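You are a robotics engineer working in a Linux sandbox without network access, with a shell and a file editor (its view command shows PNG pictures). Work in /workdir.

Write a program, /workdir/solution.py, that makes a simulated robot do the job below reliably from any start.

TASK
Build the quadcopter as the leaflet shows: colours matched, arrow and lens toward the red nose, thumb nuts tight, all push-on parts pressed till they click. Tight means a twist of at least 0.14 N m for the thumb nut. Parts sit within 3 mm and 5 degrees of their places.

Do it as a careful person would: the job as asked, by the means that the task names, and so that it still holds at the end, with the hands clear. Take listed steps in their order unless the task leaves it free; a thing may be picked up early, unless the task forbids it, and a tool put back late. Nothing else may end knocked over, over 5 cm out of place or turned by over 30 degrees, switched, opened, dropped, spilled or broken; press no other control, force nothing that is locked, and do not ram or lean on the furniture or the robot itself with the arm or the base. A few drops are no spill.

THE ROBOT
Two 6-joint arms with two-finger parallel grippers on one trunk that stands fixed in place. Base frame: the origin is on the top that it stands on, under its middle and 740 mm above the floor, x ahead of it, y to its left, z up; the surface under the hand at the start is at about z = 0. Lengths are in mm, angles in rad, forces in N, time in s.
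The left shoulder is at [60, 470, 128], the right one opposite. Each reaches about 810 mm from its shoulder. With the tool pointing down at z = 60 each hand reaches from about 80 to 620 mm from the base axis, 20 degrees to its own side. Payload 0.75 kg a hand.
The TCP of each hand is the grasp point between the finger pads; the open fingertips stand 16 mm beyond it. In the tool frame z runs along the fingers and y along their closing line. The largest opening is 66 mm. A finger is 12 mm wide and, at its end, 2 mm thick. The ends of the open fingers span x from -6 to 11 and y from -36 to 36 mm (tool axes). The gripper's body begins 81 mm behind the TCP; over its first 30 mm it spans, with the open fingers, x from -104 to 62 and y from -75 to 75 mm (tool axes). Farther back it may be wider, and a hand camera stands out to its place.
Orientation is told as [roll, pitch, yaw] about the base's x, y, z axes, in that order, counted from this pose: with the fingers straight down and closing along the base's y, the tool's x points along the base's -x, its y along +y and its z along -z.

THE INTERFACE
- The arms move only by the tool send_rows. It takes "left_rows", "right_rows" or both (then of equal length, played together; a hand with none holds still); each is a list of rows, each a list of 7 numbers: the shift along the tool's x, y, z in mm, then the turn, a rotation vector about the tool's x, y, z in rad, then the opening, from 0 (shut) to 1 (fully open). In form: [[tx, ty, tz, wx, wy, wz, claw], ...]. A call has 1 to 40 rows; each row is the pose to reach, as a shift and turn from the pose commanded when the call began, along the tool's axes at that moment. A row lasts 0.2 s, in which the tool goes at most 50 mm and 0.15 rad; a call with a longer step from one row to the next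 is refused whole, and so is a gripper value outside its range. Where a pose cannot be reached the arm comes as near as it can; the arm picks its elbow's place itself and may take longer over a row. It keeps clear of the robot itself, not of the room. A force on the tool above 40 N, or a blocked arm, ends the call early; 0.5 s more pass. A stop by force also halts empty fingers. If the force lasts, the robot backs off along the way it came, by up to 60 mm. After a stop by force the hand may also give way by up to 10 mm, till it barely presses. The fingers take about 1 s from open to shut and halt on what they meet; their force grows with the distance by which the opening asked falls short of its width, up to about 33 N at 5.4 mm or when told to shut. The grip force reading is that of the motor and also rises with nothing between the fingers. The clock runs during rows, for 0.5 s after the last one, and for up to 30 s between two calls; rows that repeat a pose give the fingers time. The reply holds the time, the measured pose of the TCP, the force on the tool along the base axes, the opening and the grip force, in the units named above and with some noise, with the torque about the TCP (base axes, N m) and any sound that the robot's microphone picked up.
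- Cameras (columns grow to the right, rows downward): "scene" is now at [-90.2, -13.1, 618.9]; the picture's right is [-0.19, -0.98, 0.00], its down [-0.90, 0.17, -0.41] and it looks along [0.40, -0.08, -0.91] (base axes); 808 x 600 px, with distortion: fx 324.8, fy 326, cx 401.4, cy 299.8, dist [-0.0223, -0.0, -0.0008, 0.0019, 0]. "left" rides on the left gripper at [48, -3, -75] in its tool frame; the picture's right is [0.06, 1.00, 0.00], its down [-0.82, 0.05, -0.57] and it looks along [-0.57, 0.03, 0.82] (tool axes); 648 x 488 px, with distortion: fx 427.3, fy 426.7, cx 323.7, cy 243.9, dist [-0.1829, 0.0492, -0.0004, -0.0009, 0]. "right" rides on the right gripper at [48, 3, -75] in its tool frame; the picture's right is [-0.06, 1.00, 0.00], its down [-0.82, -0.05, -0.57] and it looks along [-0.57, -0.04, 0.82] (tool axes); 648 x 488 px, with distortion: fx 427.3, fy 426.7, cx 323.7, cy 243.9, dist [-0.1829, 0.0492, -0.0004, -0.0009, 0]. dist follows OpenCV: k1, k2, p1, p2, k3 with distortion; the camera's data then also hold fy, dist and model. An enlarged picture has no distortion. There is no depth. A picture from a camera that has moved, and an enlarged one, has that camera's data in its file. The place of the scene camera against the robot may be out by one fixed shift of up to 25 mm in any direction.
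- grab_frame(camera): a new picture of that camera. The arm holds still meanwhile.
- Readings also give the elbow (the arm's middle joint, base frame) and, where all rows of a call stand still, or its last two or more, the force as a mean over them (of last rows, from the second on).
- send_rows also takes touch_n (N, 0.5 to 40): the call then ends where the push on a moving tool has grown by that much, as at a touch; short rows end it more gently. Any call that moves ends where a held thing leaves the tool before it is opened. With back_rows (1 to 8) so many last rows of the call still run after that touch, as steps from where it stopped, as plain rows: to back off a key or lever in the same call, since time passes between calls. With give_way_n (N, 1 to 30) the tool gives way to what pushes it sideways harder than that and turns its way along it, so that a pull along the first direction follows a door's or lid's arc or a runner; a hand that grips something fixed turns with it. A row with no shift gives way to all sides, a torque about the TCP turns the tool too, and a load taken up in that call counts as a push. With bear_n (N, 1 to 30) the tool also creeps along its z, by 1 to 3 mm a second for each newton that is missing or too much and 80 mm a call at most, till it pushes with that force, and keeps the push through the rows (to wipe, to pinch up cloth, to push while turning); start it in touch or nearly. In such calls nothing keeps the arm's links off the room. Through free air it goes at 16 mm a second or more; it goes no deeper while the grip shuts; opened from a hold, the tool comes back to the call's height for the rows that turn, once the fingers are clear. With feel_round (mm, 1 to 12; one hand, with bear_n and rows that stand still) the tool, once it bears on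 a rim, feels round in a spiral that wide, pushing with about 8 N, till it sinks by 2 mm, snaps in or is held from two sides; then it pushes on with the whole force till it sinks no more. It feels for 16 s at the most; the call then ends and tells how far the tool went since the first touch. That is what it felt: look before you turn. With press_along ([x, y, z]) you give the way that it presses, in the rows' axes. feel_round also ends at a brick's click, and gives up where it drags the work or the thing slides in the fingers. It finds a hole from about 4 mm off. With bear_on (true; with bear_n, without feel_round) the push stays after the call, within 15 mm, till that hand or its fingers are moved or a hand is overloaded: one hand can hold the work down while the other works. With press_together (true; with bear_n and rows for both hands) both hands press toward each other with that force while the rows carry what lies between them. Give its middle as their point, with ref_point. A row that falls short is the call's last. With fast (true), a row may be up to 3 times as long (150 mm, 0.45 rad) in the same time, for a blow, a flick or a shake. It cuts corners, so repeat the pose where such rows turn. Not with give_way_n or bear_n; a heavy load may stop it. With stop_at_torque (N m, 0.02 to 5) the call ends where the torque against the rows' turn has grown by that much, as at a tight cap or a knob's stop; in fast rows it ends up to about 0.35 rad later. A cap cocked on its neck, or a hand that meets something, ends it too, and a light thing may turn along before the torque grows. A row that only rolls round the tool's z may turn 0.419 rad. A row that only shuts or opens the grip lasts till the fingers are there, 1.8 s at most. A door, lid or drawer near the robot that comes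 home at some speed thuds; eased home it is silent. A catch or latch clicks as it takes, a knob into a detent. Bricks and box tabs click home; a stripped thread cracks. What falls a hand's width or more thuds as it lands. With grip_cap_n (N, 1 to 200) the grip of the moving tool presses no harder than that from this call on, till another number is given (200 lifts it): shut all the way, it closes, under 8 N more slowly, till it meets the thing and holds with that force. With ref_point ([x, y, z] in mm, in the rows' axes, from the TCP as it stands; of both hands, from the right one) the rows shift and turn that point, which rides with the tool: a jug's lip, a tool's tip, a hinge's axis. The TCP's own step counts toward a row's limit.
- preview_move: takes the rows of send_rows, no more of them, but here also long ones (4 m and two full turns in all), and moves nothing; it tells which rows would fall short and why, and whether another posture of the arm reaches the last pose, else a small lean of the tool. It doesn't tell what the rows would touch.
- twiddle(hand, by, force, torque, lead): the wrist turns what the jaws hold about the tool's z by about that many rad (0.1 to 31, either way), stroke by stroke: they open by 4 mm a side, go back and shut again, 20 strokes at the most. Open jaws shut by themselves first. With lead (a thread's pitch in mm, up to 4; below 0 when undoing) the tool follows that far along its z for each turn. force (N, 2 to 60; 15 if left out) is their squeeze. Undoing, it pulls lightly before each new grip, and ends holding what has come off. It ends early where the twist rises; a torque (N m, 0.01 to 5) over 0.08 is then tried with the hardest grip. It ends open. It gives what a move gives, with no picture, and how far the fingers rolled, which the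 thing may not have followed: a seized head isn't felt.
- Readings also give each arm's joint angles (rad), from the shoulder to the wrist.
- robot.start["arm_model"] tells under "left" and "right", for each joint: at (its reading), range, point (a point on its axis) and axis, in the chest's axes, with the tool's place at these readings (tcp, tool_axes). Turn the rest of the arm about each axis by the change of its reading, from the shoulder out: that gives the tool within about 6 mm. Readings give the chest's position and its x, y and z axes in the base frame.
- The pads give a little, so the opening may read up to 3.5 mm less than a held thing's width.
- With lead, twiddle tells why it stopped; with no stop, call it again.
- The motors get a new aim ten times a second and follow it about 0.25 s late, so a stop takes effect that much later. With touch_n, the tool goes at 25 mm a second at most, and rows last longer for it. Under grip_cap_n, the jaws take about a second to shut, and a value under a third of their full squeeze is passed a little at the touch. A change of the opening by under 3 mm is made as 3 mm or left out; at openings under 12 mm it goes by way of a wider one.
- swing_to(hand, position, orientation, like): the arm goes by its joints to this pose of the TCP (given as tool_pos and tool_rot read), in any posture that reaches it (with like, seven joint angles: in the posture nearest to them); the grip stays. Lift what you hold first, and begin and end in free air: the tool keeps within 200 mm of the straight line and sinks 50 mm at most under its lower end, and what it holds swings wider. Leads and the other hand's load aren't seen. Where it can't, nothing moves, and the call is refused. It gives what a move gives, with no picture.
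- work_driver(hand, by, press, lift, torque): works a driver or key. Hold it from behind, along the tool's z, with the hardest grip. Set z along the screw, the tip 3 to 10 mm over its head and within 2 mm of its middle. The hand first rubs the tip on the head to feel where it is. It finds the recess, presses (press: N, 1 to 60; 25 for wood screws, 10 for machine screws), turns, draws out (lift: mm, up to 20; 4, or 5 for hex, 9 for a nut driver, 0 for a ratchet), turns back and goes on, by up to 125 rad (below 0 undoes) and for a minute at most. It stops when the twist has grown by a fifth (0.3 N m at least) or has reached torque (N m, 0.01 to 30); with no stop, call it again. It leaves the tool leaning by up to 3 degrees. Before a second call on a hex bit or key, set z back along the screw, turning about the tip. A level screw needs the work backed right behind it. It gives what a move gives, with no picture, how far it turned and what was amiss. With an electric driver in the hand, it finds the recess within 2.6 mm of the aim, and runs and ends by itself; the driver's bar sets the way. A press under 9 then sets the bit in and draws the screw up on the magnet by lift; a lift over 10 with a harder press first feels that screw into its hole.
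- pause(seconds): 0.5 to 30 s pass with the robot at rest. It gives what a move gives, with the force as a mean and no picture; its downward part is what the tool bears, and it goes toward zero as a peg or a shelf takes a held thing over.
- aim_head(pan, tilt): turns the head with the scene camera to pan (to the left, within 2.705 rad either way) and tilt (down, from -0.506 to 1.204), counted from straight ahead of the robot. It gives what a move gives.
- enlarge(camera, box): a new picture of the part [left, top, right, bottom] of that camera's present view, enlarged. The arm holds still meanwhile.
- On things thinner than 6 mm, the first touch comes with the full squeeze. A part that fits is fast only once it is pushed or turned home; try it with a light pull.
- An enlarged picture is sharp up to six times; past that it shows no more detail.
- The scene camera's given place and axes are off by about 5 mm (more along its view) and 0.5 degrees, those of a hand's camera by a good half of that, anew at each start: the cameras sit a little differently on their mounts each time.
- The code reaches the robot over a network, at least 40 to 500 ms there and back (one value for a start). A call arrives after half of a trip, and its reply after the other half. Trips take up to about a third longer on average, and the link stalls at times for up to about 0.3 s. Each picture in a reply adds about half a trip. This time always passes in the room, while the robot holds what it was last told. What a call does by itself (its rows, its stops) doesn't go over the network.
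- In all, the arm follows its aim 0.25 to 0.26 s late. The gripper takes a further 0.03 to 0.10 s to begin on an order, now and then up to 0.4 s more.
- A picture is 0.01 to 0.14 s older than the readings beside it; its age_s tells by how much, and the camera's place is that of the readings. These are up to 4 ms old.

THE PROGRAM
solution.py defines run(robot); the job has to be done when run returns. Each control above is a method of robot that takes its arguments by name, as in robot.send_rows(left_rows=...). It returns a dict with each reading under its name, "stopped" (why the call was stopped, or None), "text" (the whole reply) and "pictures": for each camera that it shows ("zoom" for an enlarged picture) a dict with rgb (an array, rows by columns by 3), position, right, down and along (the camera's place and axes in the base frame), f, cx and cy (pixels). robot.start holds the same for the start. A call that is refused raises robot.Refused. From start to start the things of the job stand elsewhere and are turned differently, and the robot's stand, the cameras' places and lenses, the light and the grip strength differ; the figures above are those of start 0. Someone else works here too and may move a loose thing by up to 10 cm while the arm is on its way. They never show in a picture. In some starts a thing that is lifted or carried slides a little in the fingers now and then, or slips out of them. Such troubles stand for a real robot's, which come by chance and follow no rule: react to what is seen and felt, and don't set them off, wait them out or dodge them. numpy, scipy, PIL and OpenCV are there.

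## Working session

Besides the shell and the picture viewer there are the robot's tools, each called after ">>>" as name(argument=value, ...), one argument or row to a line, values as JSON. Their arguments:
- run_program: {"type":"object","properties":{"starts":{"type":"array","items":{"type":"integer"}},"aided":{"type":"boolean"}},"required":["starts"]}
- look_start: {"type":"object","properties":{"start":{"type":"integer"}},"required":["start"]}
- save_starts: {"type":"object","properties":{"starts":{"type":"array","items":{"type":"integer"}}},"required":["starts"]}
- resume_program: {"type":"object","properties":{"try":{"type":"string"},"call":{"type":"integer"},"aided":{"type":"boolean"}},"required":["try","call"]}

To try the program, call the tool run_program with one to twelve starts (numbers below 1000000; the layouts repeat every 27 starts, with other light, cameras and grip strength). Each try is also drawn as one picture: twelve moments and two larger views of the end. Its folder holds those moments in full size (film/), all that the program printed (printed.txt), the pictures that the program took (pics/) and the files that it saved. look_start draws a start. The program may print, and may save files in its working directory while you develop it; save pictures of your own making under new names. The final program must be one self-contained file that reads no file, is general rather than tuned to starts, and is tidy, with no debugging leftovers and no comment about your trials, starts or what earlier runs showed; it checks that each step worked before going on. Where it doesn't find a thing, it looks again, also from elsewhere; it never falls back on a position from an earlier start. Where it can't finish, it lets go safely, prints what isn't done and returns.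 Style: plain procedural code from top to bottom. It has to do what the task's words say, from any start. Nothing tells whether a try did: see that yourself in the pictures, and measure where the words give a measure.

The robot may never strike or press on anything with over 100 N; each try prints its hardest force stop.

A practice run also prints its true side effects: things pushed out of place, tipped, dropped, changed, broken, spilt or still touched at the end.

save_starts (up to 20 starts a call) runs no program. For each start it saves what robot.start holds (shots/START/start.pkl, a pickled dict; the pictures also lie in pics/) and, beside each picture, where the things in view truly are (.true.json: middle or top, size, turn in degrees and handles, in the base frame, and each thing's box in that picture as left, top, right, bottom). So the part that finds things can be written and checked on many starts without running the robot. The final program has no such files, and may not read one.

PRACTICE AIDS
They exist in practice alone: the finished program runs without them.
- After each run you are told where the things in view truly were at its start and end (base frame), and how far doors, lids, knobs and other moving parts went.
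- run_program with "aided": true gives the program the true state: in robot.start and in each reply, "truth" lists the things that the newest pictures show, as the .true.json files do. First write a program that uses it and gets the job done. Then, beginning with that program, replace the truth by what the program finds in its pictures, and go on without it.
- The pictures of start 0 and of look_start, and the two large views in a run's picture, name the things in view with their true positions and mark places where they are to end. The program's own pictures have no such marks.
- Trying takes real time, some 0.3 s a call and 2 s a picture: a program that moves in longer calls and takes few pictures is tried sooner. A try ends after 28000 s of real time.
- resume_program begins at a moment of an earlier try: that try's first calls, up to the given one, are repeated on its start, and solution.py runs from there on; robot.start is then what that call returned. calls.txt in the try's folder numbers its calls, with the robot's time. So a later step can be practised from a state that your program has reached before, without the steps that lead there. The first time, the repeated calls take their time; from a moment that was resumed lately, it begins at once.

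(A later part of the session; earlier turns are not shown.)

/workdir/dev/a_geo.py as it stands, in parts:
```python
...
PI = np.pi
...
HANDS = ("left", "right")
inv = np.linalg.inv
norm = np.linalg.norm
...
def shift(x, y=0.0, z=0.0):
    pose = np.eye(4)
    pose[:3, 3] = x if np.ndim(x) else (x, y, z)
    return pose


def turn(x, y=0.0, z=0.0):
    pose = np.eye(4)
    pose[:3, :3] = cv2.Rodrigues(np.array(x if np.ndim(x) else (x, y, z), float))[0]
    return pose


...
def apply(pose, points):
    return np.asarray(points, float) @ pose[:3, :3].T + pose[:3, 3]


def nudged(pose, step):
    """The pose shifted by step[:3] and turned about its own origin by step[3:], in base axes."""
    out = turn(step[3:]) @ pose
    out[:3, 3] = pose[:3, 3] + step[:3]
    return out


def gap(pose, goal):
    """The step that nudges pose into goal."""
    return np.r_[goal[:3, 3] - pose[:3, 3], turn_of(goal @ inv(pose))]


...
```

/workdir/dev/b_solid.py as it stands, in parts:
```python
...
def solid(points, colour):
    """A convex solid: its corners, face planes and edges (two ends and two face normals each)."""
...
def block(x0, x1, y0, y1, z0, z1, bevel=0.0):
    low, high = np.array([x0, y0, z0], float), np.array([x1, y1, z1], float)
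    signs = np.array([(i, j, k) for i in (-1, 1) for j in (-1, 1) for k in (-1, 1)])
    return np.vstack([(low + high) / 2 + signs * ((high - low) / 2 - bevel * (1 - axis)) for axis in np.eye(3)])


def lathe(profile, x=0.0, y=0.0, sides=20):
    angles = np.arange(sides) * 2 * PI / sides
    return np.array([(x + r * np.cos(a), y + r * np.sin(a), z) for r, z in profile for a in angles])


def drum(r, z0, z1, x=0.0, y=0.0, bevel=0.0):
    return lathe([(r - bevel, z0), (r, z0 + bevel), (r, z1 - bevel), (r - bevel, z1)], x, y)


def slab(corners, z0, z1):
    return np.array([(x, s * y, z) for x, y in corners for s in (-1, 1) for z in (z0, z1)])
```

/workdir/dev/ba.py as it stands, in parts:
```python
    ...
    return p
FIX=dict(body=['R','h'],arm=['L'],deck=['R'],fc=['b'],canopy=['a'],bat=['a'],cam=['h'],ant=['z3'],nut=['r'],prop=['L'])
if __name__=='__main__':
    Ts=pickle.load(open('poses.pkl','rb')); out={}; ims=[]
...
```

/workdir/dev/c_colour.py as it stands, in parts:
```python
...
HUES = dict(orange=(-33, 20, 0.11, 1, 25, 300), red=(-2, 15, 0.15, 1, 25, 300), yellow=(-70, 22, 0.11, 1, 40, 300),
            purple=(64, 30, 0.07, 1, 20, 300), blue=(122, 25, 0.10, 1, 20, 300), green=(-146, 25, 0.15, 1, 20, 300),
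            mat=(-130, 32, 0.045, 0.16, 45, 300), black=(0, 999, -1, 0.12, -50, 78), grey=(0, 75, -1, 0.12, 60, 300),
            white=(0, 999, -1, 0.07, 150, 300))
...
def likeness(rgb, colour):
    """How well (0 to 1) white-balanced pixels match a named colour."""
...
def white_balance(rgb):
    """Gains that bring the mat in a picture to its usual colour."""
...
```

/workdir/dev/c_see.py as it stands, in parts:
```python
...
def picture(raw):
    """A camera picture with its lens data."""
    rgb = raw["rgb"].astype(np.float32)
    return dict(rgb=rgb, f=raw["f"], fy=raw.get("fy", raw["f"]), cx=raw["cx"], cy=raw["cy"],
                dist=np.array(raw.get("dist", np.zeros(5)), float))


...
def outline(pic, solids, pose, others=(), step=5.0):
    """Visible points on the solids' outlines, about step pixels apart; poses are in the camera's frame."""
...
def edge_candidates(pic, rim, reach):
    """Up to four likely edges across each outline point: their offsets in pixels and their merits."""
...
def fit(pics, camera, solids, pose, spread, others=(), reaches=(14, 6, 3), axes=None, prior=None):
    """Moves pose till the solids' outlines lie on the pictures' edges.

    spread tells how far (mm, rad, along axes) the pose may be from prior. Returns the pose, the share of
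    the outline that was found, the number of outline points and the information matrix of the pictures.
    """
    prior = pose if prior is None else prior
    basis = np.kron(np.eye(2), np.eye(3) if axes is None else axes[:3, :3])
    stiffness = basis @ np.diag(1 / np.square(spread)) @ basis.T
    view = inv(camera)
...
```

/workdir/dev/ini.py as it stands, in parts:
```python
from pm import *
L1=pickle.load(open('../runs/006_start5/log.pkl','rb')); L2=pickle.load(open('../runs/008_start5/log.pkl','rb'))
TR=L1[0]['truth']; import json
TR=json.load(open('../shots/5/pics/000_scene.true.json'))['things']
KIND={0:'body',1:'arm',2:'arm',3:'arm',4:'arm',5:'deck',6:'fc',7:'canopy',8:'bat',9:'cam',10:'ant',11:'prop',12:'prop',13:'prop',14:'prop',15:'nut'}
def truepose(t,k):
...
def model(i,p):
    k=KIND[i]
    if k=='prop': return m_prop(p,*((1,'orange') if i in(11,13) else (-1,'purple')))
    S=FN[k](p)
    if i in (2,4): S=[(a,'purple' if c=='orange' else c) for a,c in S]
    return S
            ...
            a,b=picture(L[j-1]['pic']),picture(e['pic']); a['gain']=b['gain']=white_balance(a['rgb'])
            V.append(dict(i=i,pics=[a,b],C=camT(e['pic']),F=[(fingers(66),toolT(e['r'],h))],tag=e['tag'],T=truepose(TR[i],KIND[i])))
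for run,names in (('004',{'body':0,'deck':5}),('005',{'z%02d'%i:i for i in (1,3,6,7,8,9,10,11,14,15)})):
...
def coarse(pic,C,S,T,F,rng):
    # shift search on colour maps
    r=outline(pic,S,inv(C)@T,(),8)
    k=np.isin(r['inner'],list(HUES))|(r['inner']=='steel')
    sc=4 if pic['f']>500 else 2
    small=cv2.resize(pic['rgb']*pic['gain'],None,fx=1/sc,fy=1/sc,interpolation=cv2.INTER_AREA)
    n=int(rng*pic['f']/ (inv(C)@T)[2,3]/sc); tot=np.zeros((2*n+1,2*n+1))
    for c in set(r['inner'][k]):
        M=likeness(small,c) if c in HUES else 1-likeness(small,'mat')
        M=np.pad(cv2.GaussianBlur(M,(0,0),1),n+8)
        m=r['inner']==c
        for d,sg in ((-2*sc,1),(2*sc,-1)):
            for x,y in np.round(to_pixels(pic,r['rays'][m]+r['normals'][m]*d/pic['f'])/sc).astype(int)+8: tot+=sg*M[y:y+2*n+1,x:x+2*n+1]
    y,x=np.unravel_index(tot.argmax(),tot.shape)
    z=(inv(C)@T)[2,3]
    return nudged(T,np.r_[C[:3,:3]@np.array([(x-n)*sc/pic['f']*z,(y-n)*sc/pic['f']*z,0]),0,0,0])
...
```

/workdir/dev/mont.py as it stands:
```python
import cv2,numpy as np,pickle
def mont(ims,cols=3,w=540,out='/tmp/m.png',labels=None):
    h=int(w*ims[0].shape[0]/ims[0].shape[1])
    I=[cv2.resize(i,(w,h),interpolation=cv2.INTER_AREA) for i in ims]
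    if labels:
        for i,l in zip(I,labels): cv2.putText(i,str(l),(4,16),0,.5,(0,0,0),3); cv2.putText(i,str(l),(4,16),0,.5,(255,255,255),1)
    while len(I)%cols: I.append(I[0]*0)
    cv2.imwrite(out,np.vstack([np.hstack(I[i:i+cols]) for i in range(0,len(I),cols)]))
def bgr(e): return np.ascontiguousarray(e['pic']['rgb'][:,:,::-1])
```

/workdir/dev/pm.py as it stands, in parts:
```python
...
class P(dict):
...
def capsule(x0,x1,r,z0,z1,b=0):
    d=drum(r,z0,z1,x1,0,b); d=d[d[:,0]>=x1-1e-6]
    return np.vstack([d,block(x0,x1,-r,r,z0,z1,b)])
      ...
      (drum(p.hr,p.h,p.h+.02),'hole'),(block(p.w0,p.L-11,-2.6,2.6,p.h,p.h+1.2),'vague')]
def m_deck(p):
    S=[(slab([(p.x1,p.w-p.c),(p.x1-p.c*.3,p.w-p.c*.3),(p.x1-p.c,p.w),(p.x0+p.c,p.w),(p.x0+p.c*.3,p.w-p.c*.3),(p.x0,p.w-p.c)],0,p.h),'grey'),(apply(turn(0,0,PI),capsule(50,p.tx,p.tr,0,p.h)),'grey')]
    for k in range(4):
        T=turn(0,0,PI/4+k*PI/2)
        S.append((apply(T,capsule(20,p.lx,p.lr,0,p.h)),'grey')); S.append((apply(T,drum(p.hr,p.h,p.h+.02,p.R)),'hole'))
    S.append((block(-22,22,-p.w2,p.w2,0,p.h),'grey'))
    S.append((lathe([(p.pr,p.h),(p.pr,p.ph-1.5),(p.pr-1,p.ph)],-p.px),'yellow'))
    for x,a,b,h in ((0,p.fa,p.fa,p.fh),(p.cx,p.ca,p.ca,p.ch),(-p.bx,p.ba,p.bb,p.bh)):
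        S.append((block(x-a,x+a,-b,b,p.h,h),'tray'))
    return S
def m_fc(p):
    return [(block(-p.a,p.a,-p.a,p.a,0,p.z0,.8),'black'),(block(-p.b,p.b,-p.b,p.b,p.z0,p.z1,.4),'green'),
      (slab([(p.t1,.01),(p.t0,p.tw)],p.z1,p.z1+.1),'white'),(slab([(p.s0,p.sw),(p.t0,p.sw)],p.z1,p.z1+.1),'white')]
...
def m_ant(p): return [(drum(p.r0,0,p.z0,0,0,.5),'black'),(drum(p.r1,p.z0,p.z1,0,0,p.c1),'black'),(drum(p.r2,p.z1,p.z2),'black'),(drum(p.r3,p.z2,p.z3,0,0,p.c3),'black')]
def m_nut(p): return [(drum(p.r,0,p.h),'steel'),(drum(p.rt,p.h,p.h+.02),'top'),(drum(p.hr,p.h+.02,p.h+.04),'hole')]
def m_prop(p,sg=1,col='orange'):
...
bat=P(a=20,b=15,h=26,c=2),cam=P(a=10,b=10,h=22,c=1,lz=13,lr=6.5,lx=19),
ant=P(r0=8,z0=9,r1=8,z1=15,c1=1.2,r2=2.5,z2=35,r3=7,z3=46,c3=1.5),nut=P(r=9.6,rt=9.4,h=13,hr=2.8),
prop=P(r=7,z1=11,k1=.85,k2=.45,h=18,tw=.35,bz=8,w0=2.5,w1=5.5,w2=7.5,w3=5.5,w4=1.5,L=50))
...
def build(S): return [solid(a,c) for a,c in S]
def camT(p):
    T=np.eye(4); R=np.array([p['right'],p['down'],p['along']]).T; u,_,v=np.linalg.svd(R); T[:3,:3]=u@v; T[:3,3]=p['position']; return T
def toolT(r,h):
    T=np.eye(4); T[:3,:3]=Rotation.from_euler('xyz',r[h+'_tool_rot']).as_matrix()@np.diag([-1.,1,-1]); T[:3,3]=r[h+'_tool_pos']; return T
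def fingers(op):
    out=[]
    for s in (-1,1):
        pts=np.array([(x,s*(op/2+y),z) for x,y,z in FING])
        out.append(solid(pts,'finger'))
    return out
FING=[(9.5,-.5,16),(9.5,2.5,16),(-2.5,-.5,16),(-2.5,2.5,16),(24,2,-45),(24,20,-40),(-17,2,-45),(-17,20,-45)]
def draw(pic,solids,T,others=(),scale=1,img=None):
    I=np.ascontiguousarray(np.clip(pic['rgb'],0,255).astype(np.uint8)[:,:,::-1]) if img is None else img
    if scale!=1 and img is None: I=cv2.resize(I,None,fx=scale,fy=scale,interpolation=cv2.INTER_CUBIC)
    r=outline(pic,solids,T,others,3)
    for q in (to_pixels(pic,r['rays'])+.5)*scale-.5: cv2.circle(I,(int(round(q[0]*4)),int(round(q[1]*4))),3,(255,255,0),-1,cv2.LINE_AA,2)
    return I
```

View /tmp/m.png

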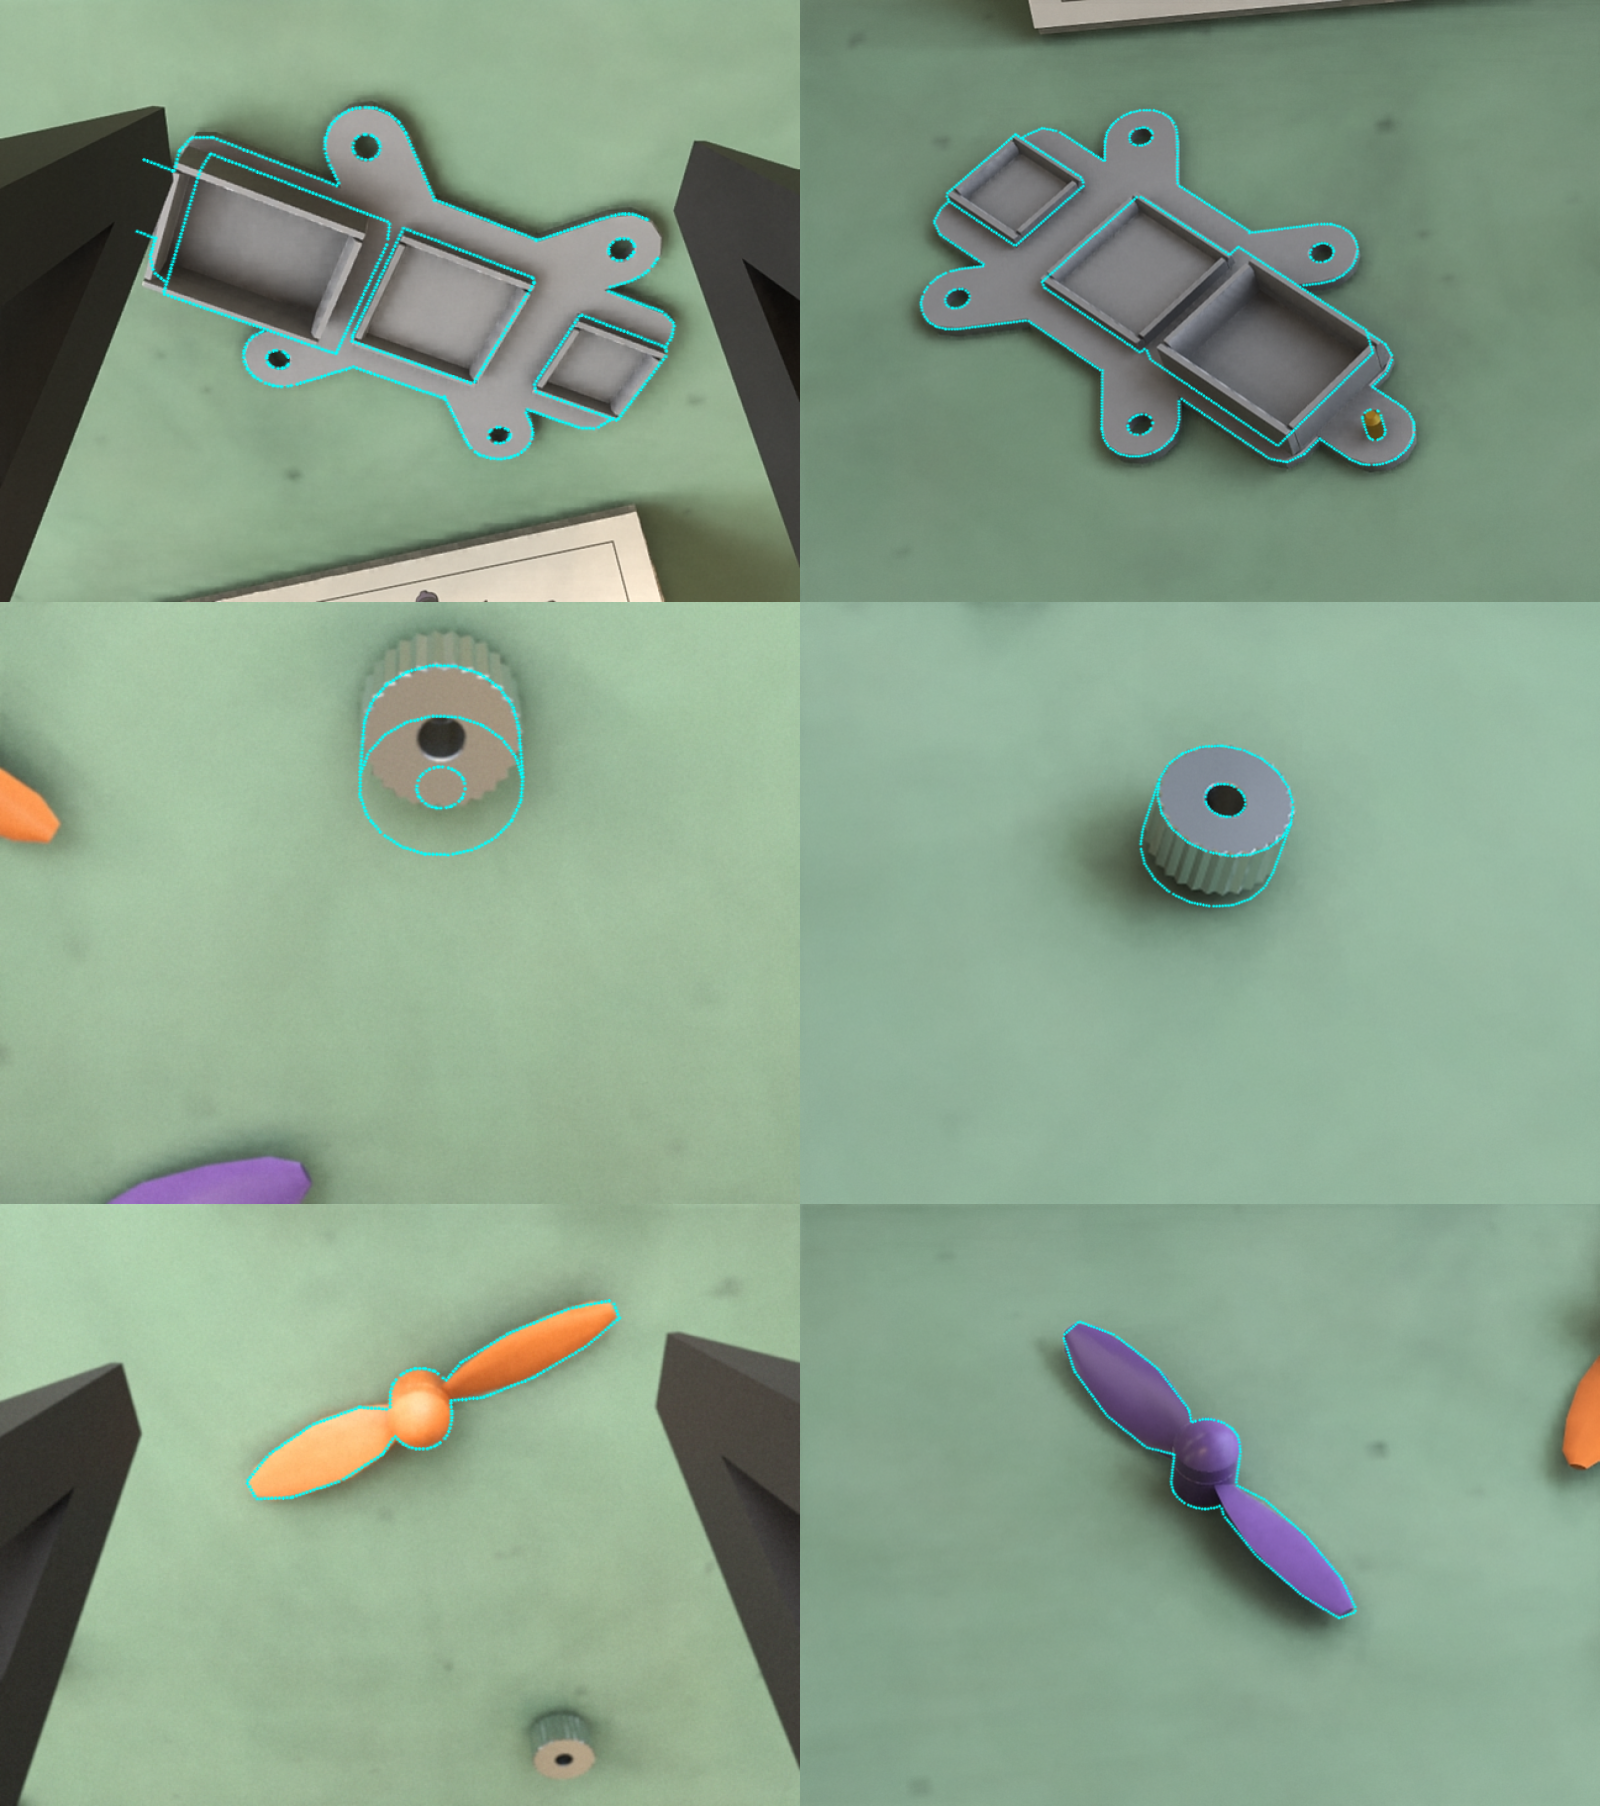

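```bash
cd /workdir/dev; sed -i 's/keep &= ~np.isin(inner, VAGUE) \& ~np.isin(outer, VAGUE)/keep \&= (inner != "vague") \& (inner != "side") \& (outer != "vague")/' c_see.py; sed -i '/^VAGUE/d' c_colour.py
cat > fing.py <<'E'
from pm import *
from scipy.optimize import least_squares
L2=pickle.load(open('../runs/008_start5/log.pkl','rb'))
def m_f(p,op):
    out=[]
    for s in(-1,1):
        pts=[(p.xa,p.y0,p.z),(p.xa,p.y1,p.z),(p.xb,p.y0,p.z),(p.xb,p.y1,p.z),(p.xc,p.y2,-20),(p.xc,p.y3,-20),(p.xd,p.y2,-40),(p.xd,p.y3+10,-40)]
        out.append((np.array([(x,s*(op/2+y),z) for x,y,z in pts]),'black'))
    return out
p=P(xa=9,xb=-1.5,z=15,y0=0,y1=1.5,xc=13,y2=2,y3=22,xd=-6)
views=[]
for e in L2[:12]:
    a=picture(e['pic']); a['gain']=white_balance(a['rgb']); h=e['cam']
    if e['r'][h+'_opening']>5: views.append(dict(pic=a,op=e['r'][h+'_opening'],g=h,N=inv(camT(e['pic']))@toolT(e['r'],h)))
for s in range(27):
    d=pickle.load(open(f'../shots/{s}/start.pkl','rb'))
    for h in HANDS:
        a=picture(d['pictures'][h]); a['gain']=white_balance(a['rgb'])
        views.append(dict(pic=a,op=d[h+'_opening'],g=(s,h),N=inv(camT(d['pictures'][h]))@toolT(d,h)))
if __name__=='__main__':
  print([ (v['g'],inv(v['N'])[:3,3].round(1),round(v['pic']['f'])) for v in views[10:22]])
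  G={}
  for v in views: G.setdefault(v['g'],v['N'])
  # camera frame is the world here
  for v in views:
    if v['op']>60: G[v['g']],q,n,_=fit([v['pic']],np.eye(4),build(m_f(p,v['op'])),v['N'],[3,3,3,.005,.005,.005],(),(40,25,14))
  names=list(p); keys=list(G); N0={v['g']:v['N'] for v in views}
  for reach in (20,12,8,5,4,3):
    obs=[]
    for v in views:
        S=build(m_f(p,v['op'])); r=outline(v['pic'],S,G[v['g']],(),5); k=(r['points'][:,2]>-15)|((r['points'][:,0]<0)&(r['points'][:,2]>-35)); r={a:b[k] for a,b in r.items()}
        pl,me=edge_candidates(v['pic'],r,reach); w=me/(1+pl**2/(reach*.5)**2)**2; b=w.argmax(1); ar=np.arange(len(b))
        obs.append((r,(r['rays']*r['normals']).sum(1)+pl[ar,b]/v['pic']['f'],np.sqrt(w[ar,b])))
    def res(v,o,p,T):
        r,d,w=o; raw=m_f(p,v['op']); out=np.zeros(len(d))
        for s in (0,1):
            X=apply(T,raw[s][0]); m=r['owner']==s
            a=o_idx[id(o)][s]; 
            Xp=X[a[0]]*(1-a[2][:,None])+X[a[1]]*a[2][:,None]
            out[m]=(Xp[:,:2]/Xp[:,2:]*r['normals'][m]).sum(1)
        return (d-out)*v['pic']['f']*w
    o_idx={}
    for v,o in zip(views,obs):
        raw=m_f(p,v['op']); o_idx[id(o)]=[]
        for s in (0,1):
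            m=o[0]['owner']==s; Vx=raw[s][0]; E=solid(Vx,'')['edges']; a,b=E[:,:3],E[:,3:6]; Q=o[0]['points'][m]
            t=np.clip(((Q[:,None]-a)*(b-a)).sum(2)/((b-a)**2).sum(1),0,1); e=norm(a+t[...,None]*(b-a)-Q[:,None],axis=2).argmin(1)
            o_idx[id(o)].append((norm(a[e][:,None]-Vx,axis=2).argmin(1),norm(b[e][:,None]-Vx,axis=2).argmin(1),t[np.arange(len(Q)),e]))
    n=len(names); H=np.eye(n+6*len(keys))*1e-3; g=np.zeros(len(H)); rr=[]
    for v,o in zip(views,obs):
        T=G[v['g']]; r0=res(v,o,p,T); J=np.zeros((len(r0),len(H))); j=keys.index(v['g'])
        for a,nm in enumerate(names): q=P(p); q[nm]+=1e-3; J[:,a]=-(res(v,o,q,T)-r0)/1e-3
        for a in range(6): e=np.zeros(6); e[a]=1e-5; J[:,n+6*j+a]=-(res(v,o,p,nudged(T,e))-r0)/1e-5
        H+=J.T@J; g+=J.T@r0; rr.append(np.sqrt((r0**2).sum()/(o[2]**2).sum()))
    for j,k in enumerate(keys):
        sl=slice(n+6*j,n+6*j+6); K=np.diag(2/np.array([2,2,2,.005,.005,.005])**2); H[sl,sl]+=K; g[sl]+=K@gap(G[k],N0[k])
    x=np.linalg.solve(H,g)
    for a,nm in enumerate(names): p[nm]+=x[a]
    for j,k in enumerate(keys): G[k]=nudged(G[k],x[n+6*j:n+6*j+6])
    print(reach,{a:round(float(b),2) for a,b in p.items()},np.median(rr).round(2),max(rr).round(2))
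  D=np.array([gap(inv(N0[k]),inv(G[k])) for k in keys]); D[:,3:]*=57.3
  print(D.mean(0).round(2),D.std(0).round(2),np.abs(D).max(0).round(2)); print(D[:8].round(2))
  mont([draw(v['pic'],build(m_f(p,v['op'])),G[v['g']]) for v in (views[0],views[3],views[20],views[41])]+[L2[i]['pic']['rgb'][::-1,::-1,::-1] for i in (33,47)],cols=2,w=648)
E
python3 fing.py
```

```text
[((0, 'left'), array([ 47.2,  -2.3, -74.9]), 427), ((0, 'right'), array([ 47.5,   2.8, -75.1]), 427), ((1, 'left'), array([ 47.3,  -1.9, -75.2]), 427), ((1, 'right'), array([ 47. ,   2.6, -75.4]), 427), ((2, 'left'), array([ 47.6,  -1.9, -74.9]), 427), ((2, 'right'), array([ 47.3,   2.8, -74.9]), 427), ((3, 'left'), array([ 48.3,  -2.2, -75. ]), 427), ((3, 'right'), array([ 47.3,   3.3, -74.9]), 427), ((4, 'left'), array([ 46.9,  -3.2, -74.9]), 427), ((4, 'right'), array([ 47.5,   2.3, -75. ]), 427), ((5, 'left'), array([ 47.1,  -3.5, -75. ]), 427), ((5, 'right'), array([ 47.7,   2.8, -75.4]), 427)]
20 {'xa': 9.04, 'xb': -1.33, 'z': 16.76, 'y0': 0.12, 'y1': 1.54, 'xc': 15.33, 'y2': 3.64, 'y3': 21.13, 'xd': -12.8} 3.16 4.35
12 {'xa': 9.16, 'xb': -1.07, 'z': 16.88, 'y0': 0.06, 'y1': 1.55, 'xc': 15.42, 'y2': 4.95, 'y3': 21.55, 'xd': -18.58} 1.71 2.86
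8 {'xa': 9.3, 'xb': -0.74, 'z': 16.94, 'y0': -0.07, 'y1': 1.47, 'xc': 15.73, 'y2': 5.69, 'y3': 20.91, 'xd': -21.31} 0.77 1.57
5 {'xa': 9.27, 'xb': -0.75, 'z': 16.85, 'y0': -0.07, 'y1': 1.49, 'xc': 15.83, 'y2': 5.76, 'y3': 20.4, 'xd': -21.55} 0.2 0.56
4 {'xa': 9.25, 'xb': -0.78, 'z': 16.69, 'y0': -0.07, 'y1': 1.51, 'xc': 15.89, 'y2': 5.73, 'y3': 19.92, 'xd': -21.5} 0.16 0.47
3 {'xa': 9.25, 'xb': -0.78, 'z': 16.55, 'y0': -0.06, 'y1': 1.49, 'xc': 15.9, 'y2': 5.71, 'y3': 19.7, 'xd': -21.43} 0.15 0.44
[-0.    0.    0.82 -0.06 -0.    0.01] [2.2  2.07 2.94 0.17 0.15 0.23] [7.02 4.82 6.5  0.42 0.35 0.56]
[[ 1.95  1.33  2.25  0.17 -0.34 -0.05]
 [-0.13 -3.07 -2.31  0.08  0.12 -0.25]
 [ 1.15  1.98  1.46 -0.33  0.05 -0.35]
 [ 2.53 -2.09 -2.05  0.09 -0.05 -0.07]
 [ 2.93  3.26  2.03 -0.36 -0.01 -0.27]
 [ 1.04 -0.35  1.02 -0.07  0.2   0.27]
 [-0.08  0.37 -3.35  0.09 -0.1  -0.14]
 [ 1.88  0.99 -0.32 -0.04  0.04  0.28]]
```

View /tmp/m.png

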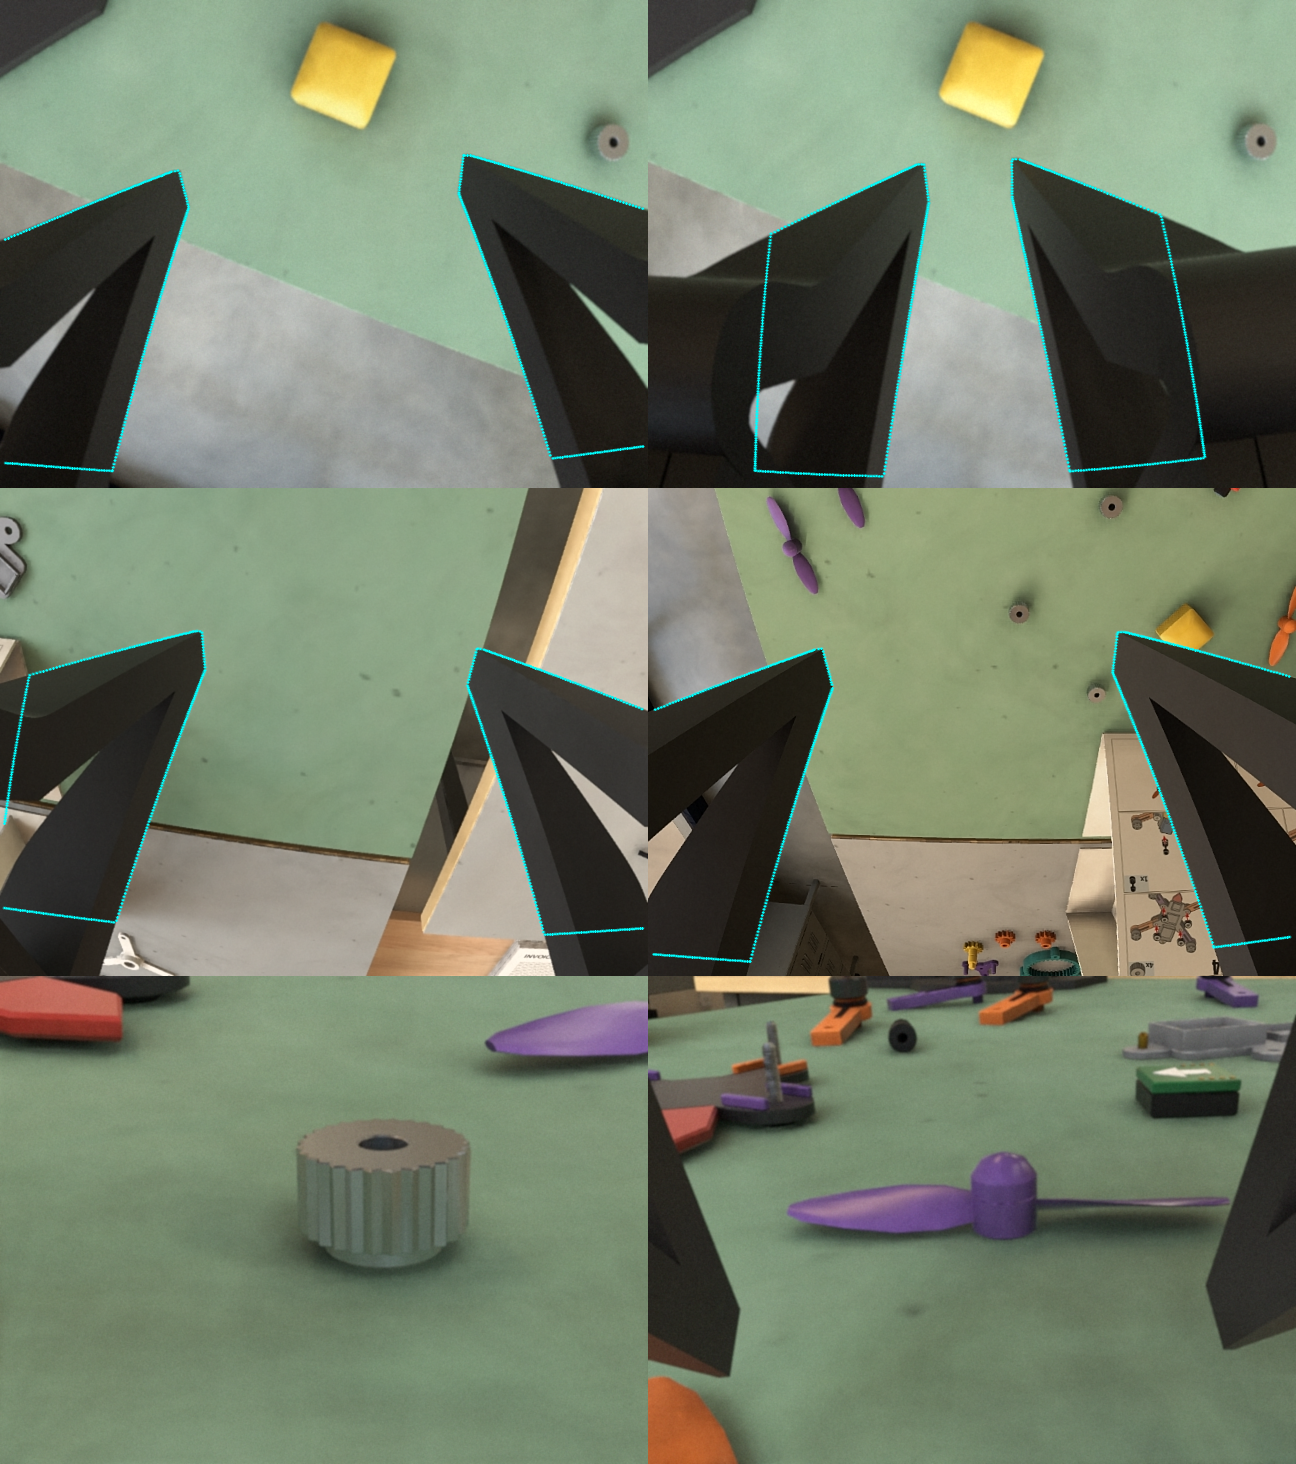

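```bash
cd /workdir/dev; python3 - <<'E'
s=open('pm.py').read()
a=s.index('def m_deck'); b=s.index('def m_fc')
s=s[:a]+'''def m_deck(p):
    S=[]
    for z0,z1,c in ((p.h-.05,p.h,'grey'),(0,p.h-.05,'side')):
        S+=[(slab([(p.x1,p.w-p.c),(p.x1-p.c*.3,p.w-p.c*.3),(p.x1-p.c,p.w),(p.x0+p.c,p.w),(p.x0+p.c*.3,p.w-p.c*.3),(p.x0,p.w-p.c)],z0,z1),c),(apply(turn(0,0,PI),capsule(50,p.tx,p.tr,z0,z1)),c),(block(-22,22,-p.w2,p.w2,z0,z1),c)]
        for k in range(4): S.append((apply(turn(0,0,PI/4+k*PI/2),capsule(20,p.lx,p.lr,z0,z1)),c))
    for k in range(4): S.append((apply(turn(0,0,PI/4+k*PI/2),drum(p.hr,p.h,p.h+.02,p.R)),'hole'))
    S.append((lathe([(p.pr,p.h),(p.pr,p.ph-1.5),(p.pr-1,p.ph)],-p.px),'yellow'))
    for x,a,b,h in ((p.fx,p.fa,p.fa,p.fh),(p.cx,p.ca,p.ca,p.ch),(-p.bx,p.ba,p.bb,p.bh)):
        S.append((block(x-a,x+a,-b,b,p.h,h-.05),'wall')); S.append((block(x-a,x+a,-b,b,h-.05,h),'top'))
    return S
'''+s[b:]
a=s.index('deck=P('); b=s.index('fc=P(')
s=s[:a]+"deck=P(x1=60,x0=-74,w=22,w2=28,c=6,h=4,tx=85,tr=10,lx=48,lr=10,hr=3.2,R=48,pr=2.5,ph=12,px=85,fx=0,fa=17.8,fh=8,cx=47,ca=12.8,ch=8,bx=47,ba=22.8,bb=17.8,bh=14),\n"+s[b:]
s=s.replace("[(drum(p.r,0,p.h),'steel'),","[(drum(7,0,3),'side'),(drum(p.r,3,p.h),'side'),").replace("nut=P(r=9.6,rt=9.4,h=13,hr=2.8)","nut=P(r=9.6,rt=9.5,h=13,hr=2.8)")
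s=s.replace("FING=[(9.5,-.5,16),(9.5,2.5,16),(-2.5,-.5,16),(-2.5,2.5,16),(24,2,-45),(24,20,-40),(-17,2,-45),(-17,20,-45)]",
"FING=[(9.25,-.06,15.75),(9.25,1.49,15.75),(-.78,-.06,15.75),(-.78,1.49,15.75),(19.5,5.7,-40.8),(19.5,29.7,-40.8),(-28.7,7.75,-60.8),(-28.7,60,-60.8)]")
open('pm.py','w').write(s)
s=open('ini.py').read()
s=s.replace("V=[]\n","""V=[]
D5=pickle.load(open('../shots/5/start.pkl','rb')); MOUNT={}
for h in HANDS:
    a=picture(D5['pictures'][h]); a['gain']=white_balance(a['rgb']); N=inv(camT(D5['pictures'][h]))@toolT(D5,h)
    T,q,n,_=fit([a],np.eye(4),[dict(s,colour='black') for s in fingers(66)],N,[3,3,3,.004,.004,.004],(),(40,25,14,6,3)); MOUNT[h]=inv(T)
""").replace("C=camT(e['pic']),F=[(fingers(66),toolT(e['r'],h))]","C=toolT(e['r'],h)@MOUNT[h],F=[(fingers(66),toolT(e['r'],h))]")
s=s.replace("    k=np.isin(r['inner'],list(HUES))|(r['inner']=='steel')","    k=np.isin(r['inner'],list(HUES))|(r['inner']=='hole')").replace("else 1-likeness(small,'mat')","else 3*likeness(small,'black')")
open('ini.py','w').write(s)
E
sed -i "s/nut=\['r'\]/nut=['r','h','rt']/; s/deck=\['R'\]/deck=['R','h']/" ba.py
python3 ini.py >/dev/null; python3 ba.py | grep -A2 -E '^(deck|nut)'
cat > rep.py <<'E'
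from ini import *
np.set_printoptions(precision=2,suppress=True,linewidth=170)
Pm,Ts=pickle.load(open('ba.pkl','rb'))
print({h:inv(MOUNT[h])[:3,3] for h in HANDS})
out=[]
for i in (0,5):
    S=build(model(i,P(Pm[KIND[i]]))); T0=truepose(TR[i],KIND[i])
    for e in L2:
        if e['tag'][:2]==('rep',i):
            h=e['cam']; a=picture(e['pic']); a['gain']=white_balance(a['rgb']); tool=toolT(e['r'],h); 
            if e['tag'][2]==0: N=inv(camT(e['pic']))@tool
            tool=camT(e['pic'])@N
            C=tool@MOUNT[h]; F=[(fingers(66),tool)]
            T=coarse(a,C,S,T0,F,28)
            T,q,n,I=fit([a],C,S,T,[20,20,20,.1,.1,.1],F,(14,8,4,3,3))
            true=T0@inv(T)@tool; g=gap(tool,true); cm=shift(e['cmd'][h][0]); cm[:3,:3]=e['cmd'][h][1]
            g2=gap(cm,tool)
            out.append((h,e['r'][h+'_joint angles'],g))
            if e['tag'][2]%40<6 or e['tag'][2]>=10 and e['tag'][2]%10<6: print(h,e['tag'][2],f'{q:.2f}',g[:3],np.degrees(g[3:]),'cmd',cm[:3,3].round(1),'track',g2[:3],np.degrees(g2[3:]).round(1))
    print(np.sqrt(np.diag(inv(I)))*[1,1,1,57,57,57])
E
python3 rep.py
```

```text
deck =P(x1=59.98,x0=-74.18,w=21.94,w2=27.89,c=6.24,h=4.00,tx=84.80,tr=9.84,lx=47.76,lr=9.82,hr=3.18,R=48.00,pr=2.42,ph=12.10,px=84.84,fx=0.11,fa=17.85,fh=8.02,cx=46.65,ca=12.79,ch=7.61,bx=47.97,ba=23.19,bb=17.93,bh=14.17)
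  rms [0.38 0.42 0.45 0.5  0.43] q [0.78 0.76 0.73 0.78 0.75]
  scene dz [array([ 3.1,  2.1, 15.1])]
--
nut =P(r=9.60,rt=9.50,h=13.00,hr=2.84)
  rms [0.64 0.62 0.7  0.68 1.02 0.73 0.64] q [0.74 0.74 0.83 0.71 0.23 0.68 0.79]
  scene dz [array([-4. ,  3.8, 25.9])]
{'left': array([ 3.54, -5.47, 91.54]), 'right': array([-0.55, -2.25, 88.79])}
right 0 0.71 [2.17 0.7  2.26] [-1.39 -0.86  2.79] cmd [ 239.2 -146.8   93.8] track [-2.18 -2.31 -4.74] [-0.5  0.2 -0.2]
right 1 0.78 [0.68 0.49 0.41] [-1.45 -1.24  3.12] cmd [ 238.  -128.4  113.9] track [-0.92 -1.56 -9.79] [-1.6  0.7  0.4]
right 2 0.68 [1.89 0.05 2.31] [-1.57 -0.91  2.68] cmd [ 248.  -156.2  121.4] track [-1.34 -3.31 -4.82] [-0.6  0.3 -0.4]
right 3 0.70 [2.45 1.28 2.82] [-1.57 -0.98  2.85] cmd [ 225.7 -140.7   93.3] track [-0.7  -0.91 -2.81] [-0.3  0.  -0.2]
right 4 0.71 [ 0.76 -0.04  0.63] [-1.5  -1.29  2.97] cmd [ 238.3 -142.2  132.1] track [-1.63 -1.96 -9.72] [-1.3  0.5  0.1]
right 5 0.73 [1.44 1.2  1.54] [-1.61 -1.08  3.03] cmd [ 241.2 -142.    97.6] track [-0.11 -2.9  -2.12] [-0.4  0.3  0.1]
right 10 0.73 [2.11 1.23 2.1 ] [-1.6  -1.07  2.98] cmd [ 229.9 -149.6   95.8] track [-2.42 -3.28 -4.66] [-0.3 -0.1  0.3]
right 11 0.69 [2.35 1.34 2.5 ] [-1.57 -1.15  2.87] cmd [ 221.7 -119.9  106.8] track [-0.57 -3.43 -6.1 ] [-0.6  0.   0.2]
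right 12 0.69 [2.58 1.51 2.58] [-1.67 -1.07  2.83] cmd [ 231.3 -119.4  112.2] track [-1.22 -4.07 -5.92] [-0.6  0.1  0.2]
right 13 0.70 [1.82 0.62 2.33] [-1.69 -1.19  2.73] cmd [ 251.7 -139.2  122.5] track [ -0.05  -0.13 -11.65] [-1.1  0.5  0. ]
right 14 0.70 [2.28 1.15 1.93] [-1.62 -1.17  2.78] cmd [ 230.3 -128.2  120.6] track [  0.41  -1.78 -10.62] [-1.4  0.5  0.2]
right 15 0.74 [1.92 1.32 1.92] [-1.65 -1.07  2.92] cmd [ 250.8 -118.9   92.8] track [-3.44 -4.47 -5.82] [-1.   0.4  0.1]
right 20 0.72 [2.28 0.82 2.15] [-1.56 -1.16  2.84] cmd [ 232.1 -138.3  116.9] track [  0.72  -1.52 -10.25] [-1.4  0.6  0.1]
right 21 0.72 [2.21 1.3  1.92] [-1.64 -1.15  2.84] cmd [ 237.6 -140.3  108.4] track [-1.21 -0.51 -4.99] [-0.8  0.3  0.1]
right 22 0.72 [2.17 1.27 2.04] [-1.63 -1.14  2.85] cmd [ 236.8 -137.   110.1] track [-0.38 -3.87 -6.73] [-0.8  0.3  0.1]
right 23 0.72 [2.27 1.16 2.03] [-1.6  -1.11  2.84] cmd [ 238.3 -138.9  112.7] track [-2.31 -2.66 -9.17] [-1.   0.4  0.2]
right 24 0.72 [2.36 0.9  2.04] [-1.51 -1.11  2.89] cmd [ 232.8 -133.5  107.6] track [-0.48 -3.9  -4.2 ] [-0.6  0.1  0.1]
right 25 0.69 [2.   1.13 2.28] [-1.6  -1.17  2.9 ] cmd [ 228.8 -138.9  108. ] track [  0.78  -3.42 -10.24] [-1.4  0.6  0. ]
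right 30 0.71 [2.08 0.83 2.22] [-1.57 -1.15  2.85] cmd [ 234.8 -138.3  111.1] track [ 0.64 -1.36 -5.94] [-0.7  0.2  0.1]
right 31 0.72 [2.04 1.11 2.11] [-1.58 -1.2   2.83] cmd [ 233.4 -136.4  112.4] track [ 0.58 -2.96 -7.2 ] [-0.7  0.2  0.1]
right 32 0.71 [2.16 1.07 2.15] [-1.58 -1.11  2.87] cmd [ 233.8 -138.8  113.6] track [ 0.1  -0.74 -8.4 ] [-0.8  0.3  0.1]
right 33 0.71 [2.06 1.2  2.39] [-1.7  -1.15  2.85] cmd [ 235.1 -137.3  111.7] track [-1.3  -2.35 -6.42] [-0.8  0.3  0.2]
right 34 0.69 [1.96 1.25 2.28] [-1.62 -1.19  2.85] cmd [ 233.9 -137.3  113.6] track [-0.06 -2.66 -8.3 ] [-0.9  0.3  0.2]
right 35 0.69 [2.2  1.23 2.14] [-1.58 -1.09  2.88] cmd [ 232.7 -137.9  110.9] track [ 0.94 -2.05 -5.61] [-0.9  0.3  0.1]
[0.07 0.2  0.3  0.27 0.23 0.08]
left 0 0.75 [-4.12 -3.1   2.76] [-1.88  3.08  3.77] cmd [346.8 201.1 124.4] track [2.29 0.99 3.16] [ 0.1 -0.8  0.3]
left 1 0.73 [-5.07 -1.28 -0.2 ] [-1.75  2.9   4.26] cmd [365.7 199.1  95. ] track [2.38 1.52 3.31] [-0.  -0.5 -0. ]
left 2 0.72 [-3.63 -3.24  3.06] [-1.89  3.03  3.73] cmd [379.3 193.8 111.8] track [-0.78  2.22 -0.47] [ 0.7 -0.3 -0.1]
left 3 0.74 [-3.56 -3.59  3.4 ] [-1.94  3.18  3.7 ] cmd [367.8 194.2 124.4] track [ 3.05  2.91 -7.14] [ 1.2  0.5 -0.1]
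left 4 0.77 [-3.17 -2.62  2.46] [-2.05  3.4   3.95] cmd [354.  179.3 114.1] track [ 1.9   2.17 -7.7 ] [1.3 0.5 0.2]
left 5 0.75 [-3.96 -2.45  1.99] [-1.85  3.07  3.91] cmd [369.3 196.7  98. ] track [-1.35  1.21 -1.05] [ 0.4 -0.2 -0.3]
left 10 0.75 [-4.03 -2.03  1.07] [-1.92  3.05  4.15] cmd [375.4 185.9  94. ] track [ 1.77  1.2  -7.  ] [1.1 0.3 0.1]
left 11 0.75 [-4.22 -2.44  1.46] [-1.95  3.18  3.84] cmd [360.8 195.1 132.3] track [ 2.67  0.94 -7.72] [0.9 0.  0.1]
left 12 0.72 [-3.99 -1.89  1.25] [-1.98  3.09  3.9 ] cmd [369.6 180.2 115.9] track [-1.75  4.25 -2.01] [ 0.9 -0.   0.1]
left 13 0.73 [-4.22 -2.3   1.55] [-1.88  3.2   4.06] cmd [347.1 197.1 115. ] track [ 1.55  1.45 -6.47] [1.2 0.3 0.1]
left 14 0.73 [-4.04 -1.88  1.06] [-1.9   3.1   4.07] cmd [367.3 175.7  99.4] track [-1.48  5.93 -1.11] [ 0.8 -0.1  0.1]
left 15 0.70 [-3.97 -1.67  1.39] [-1.99  3.26  3.82] cmd [377.2 170.6 112.9] track [-2.09  2.53 -3.15] [ 0.7 -0.3  0.1]
left 20 0.75 [-3.96 -2.16  1.31] [-1.88  3.12  3.99] cmd [362.7 183.4 112.2] track [-1.86  3.17 -2.19] [ 0.9 -0.1  0.2]
left 21 0.73 [-4.35 -2.14  1.19] [-1.82  3.14  3.93] cmd [360.3 179.5 117.2] track [ 0.76  3.18 -3.5 ] [ 0.8 -0.3  0. ]
left 22 0.73 [-4.15 -2.14  1.27] [-1.79  3.12  4.04] cmd [356.8 185.1 113.8] track [ 0.75  0.69 -6.99] [1.2 0.2 0. ]
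left 23 0.73 [-4.22 -1.79  1.15] [-1.89  3.17  4.  ] cmd [359.7 181.9 107.8] track [-0.53  2.61 -0.93] [ 0.8 -0.2  0. ]
left 24 0.74 [-4.16 -2.11  1.13] [-1.85  3.14  4.02] cmd [363.  185.8 111.3] track [-1.37  1.92 -4.21] [ 0.9 -0.1  0.2]
left 25 0.74 [-4.09 -1.84  1.17] [-1.97  3.16  3.99] cmd [362.9 185.2 114.3] track [-1.25  2.56 -5.39] [1.  0.  0.1]
left 30 0.73 [-4.28 -2.16  1.21] [-1.86  3.1   3.99] cmd [359.6 181.8 113.2] track [ 0.42  3.75 -2.79] [ 0.9 -0.1  0. ]
left 31 0.73 [-4.32 -1.98  1.3 ] [-1.88  3.09  4.01] cmd [360.  183.4 111.2] track [ 0.65  1.38 -0.96] [ 0.7 -0.3  0. ]
left 32 0.72 [-4.36 -1.99  1.31] [-1.89  3.09  4.  ] cmd [360.1 182.8 113.1] track [ 0.57  2.02 -2.94] [ 0.8 -0.3  0. ]
left 33 0.72 [-4.3  -1.9   1.28] [-1.89  3.11  4.  ] cmd [358.7 183.2 113. ] track [ 1.85  1.7  -2.84] [ 0.8 -0.3  0. ]
left 34 0.72 [-4.27 -2.06  1.33] [-1.84  3.11  4.  ] cmd [359.6 183.6 112.4] track [ 0.84  1.38 -2.32] [ 0.8 -0.3  0. ]
left 35 0.72 [-4.3  -1.95  1.26] [-1.89  3.11  3.99] cmd [360.1 183.6 112.9] track [ 0.4   1.36 -2.79] [ 0.8 -0.3  0. ]
[0.17 0.13 0.31 0.29 0.27 0.14]
```

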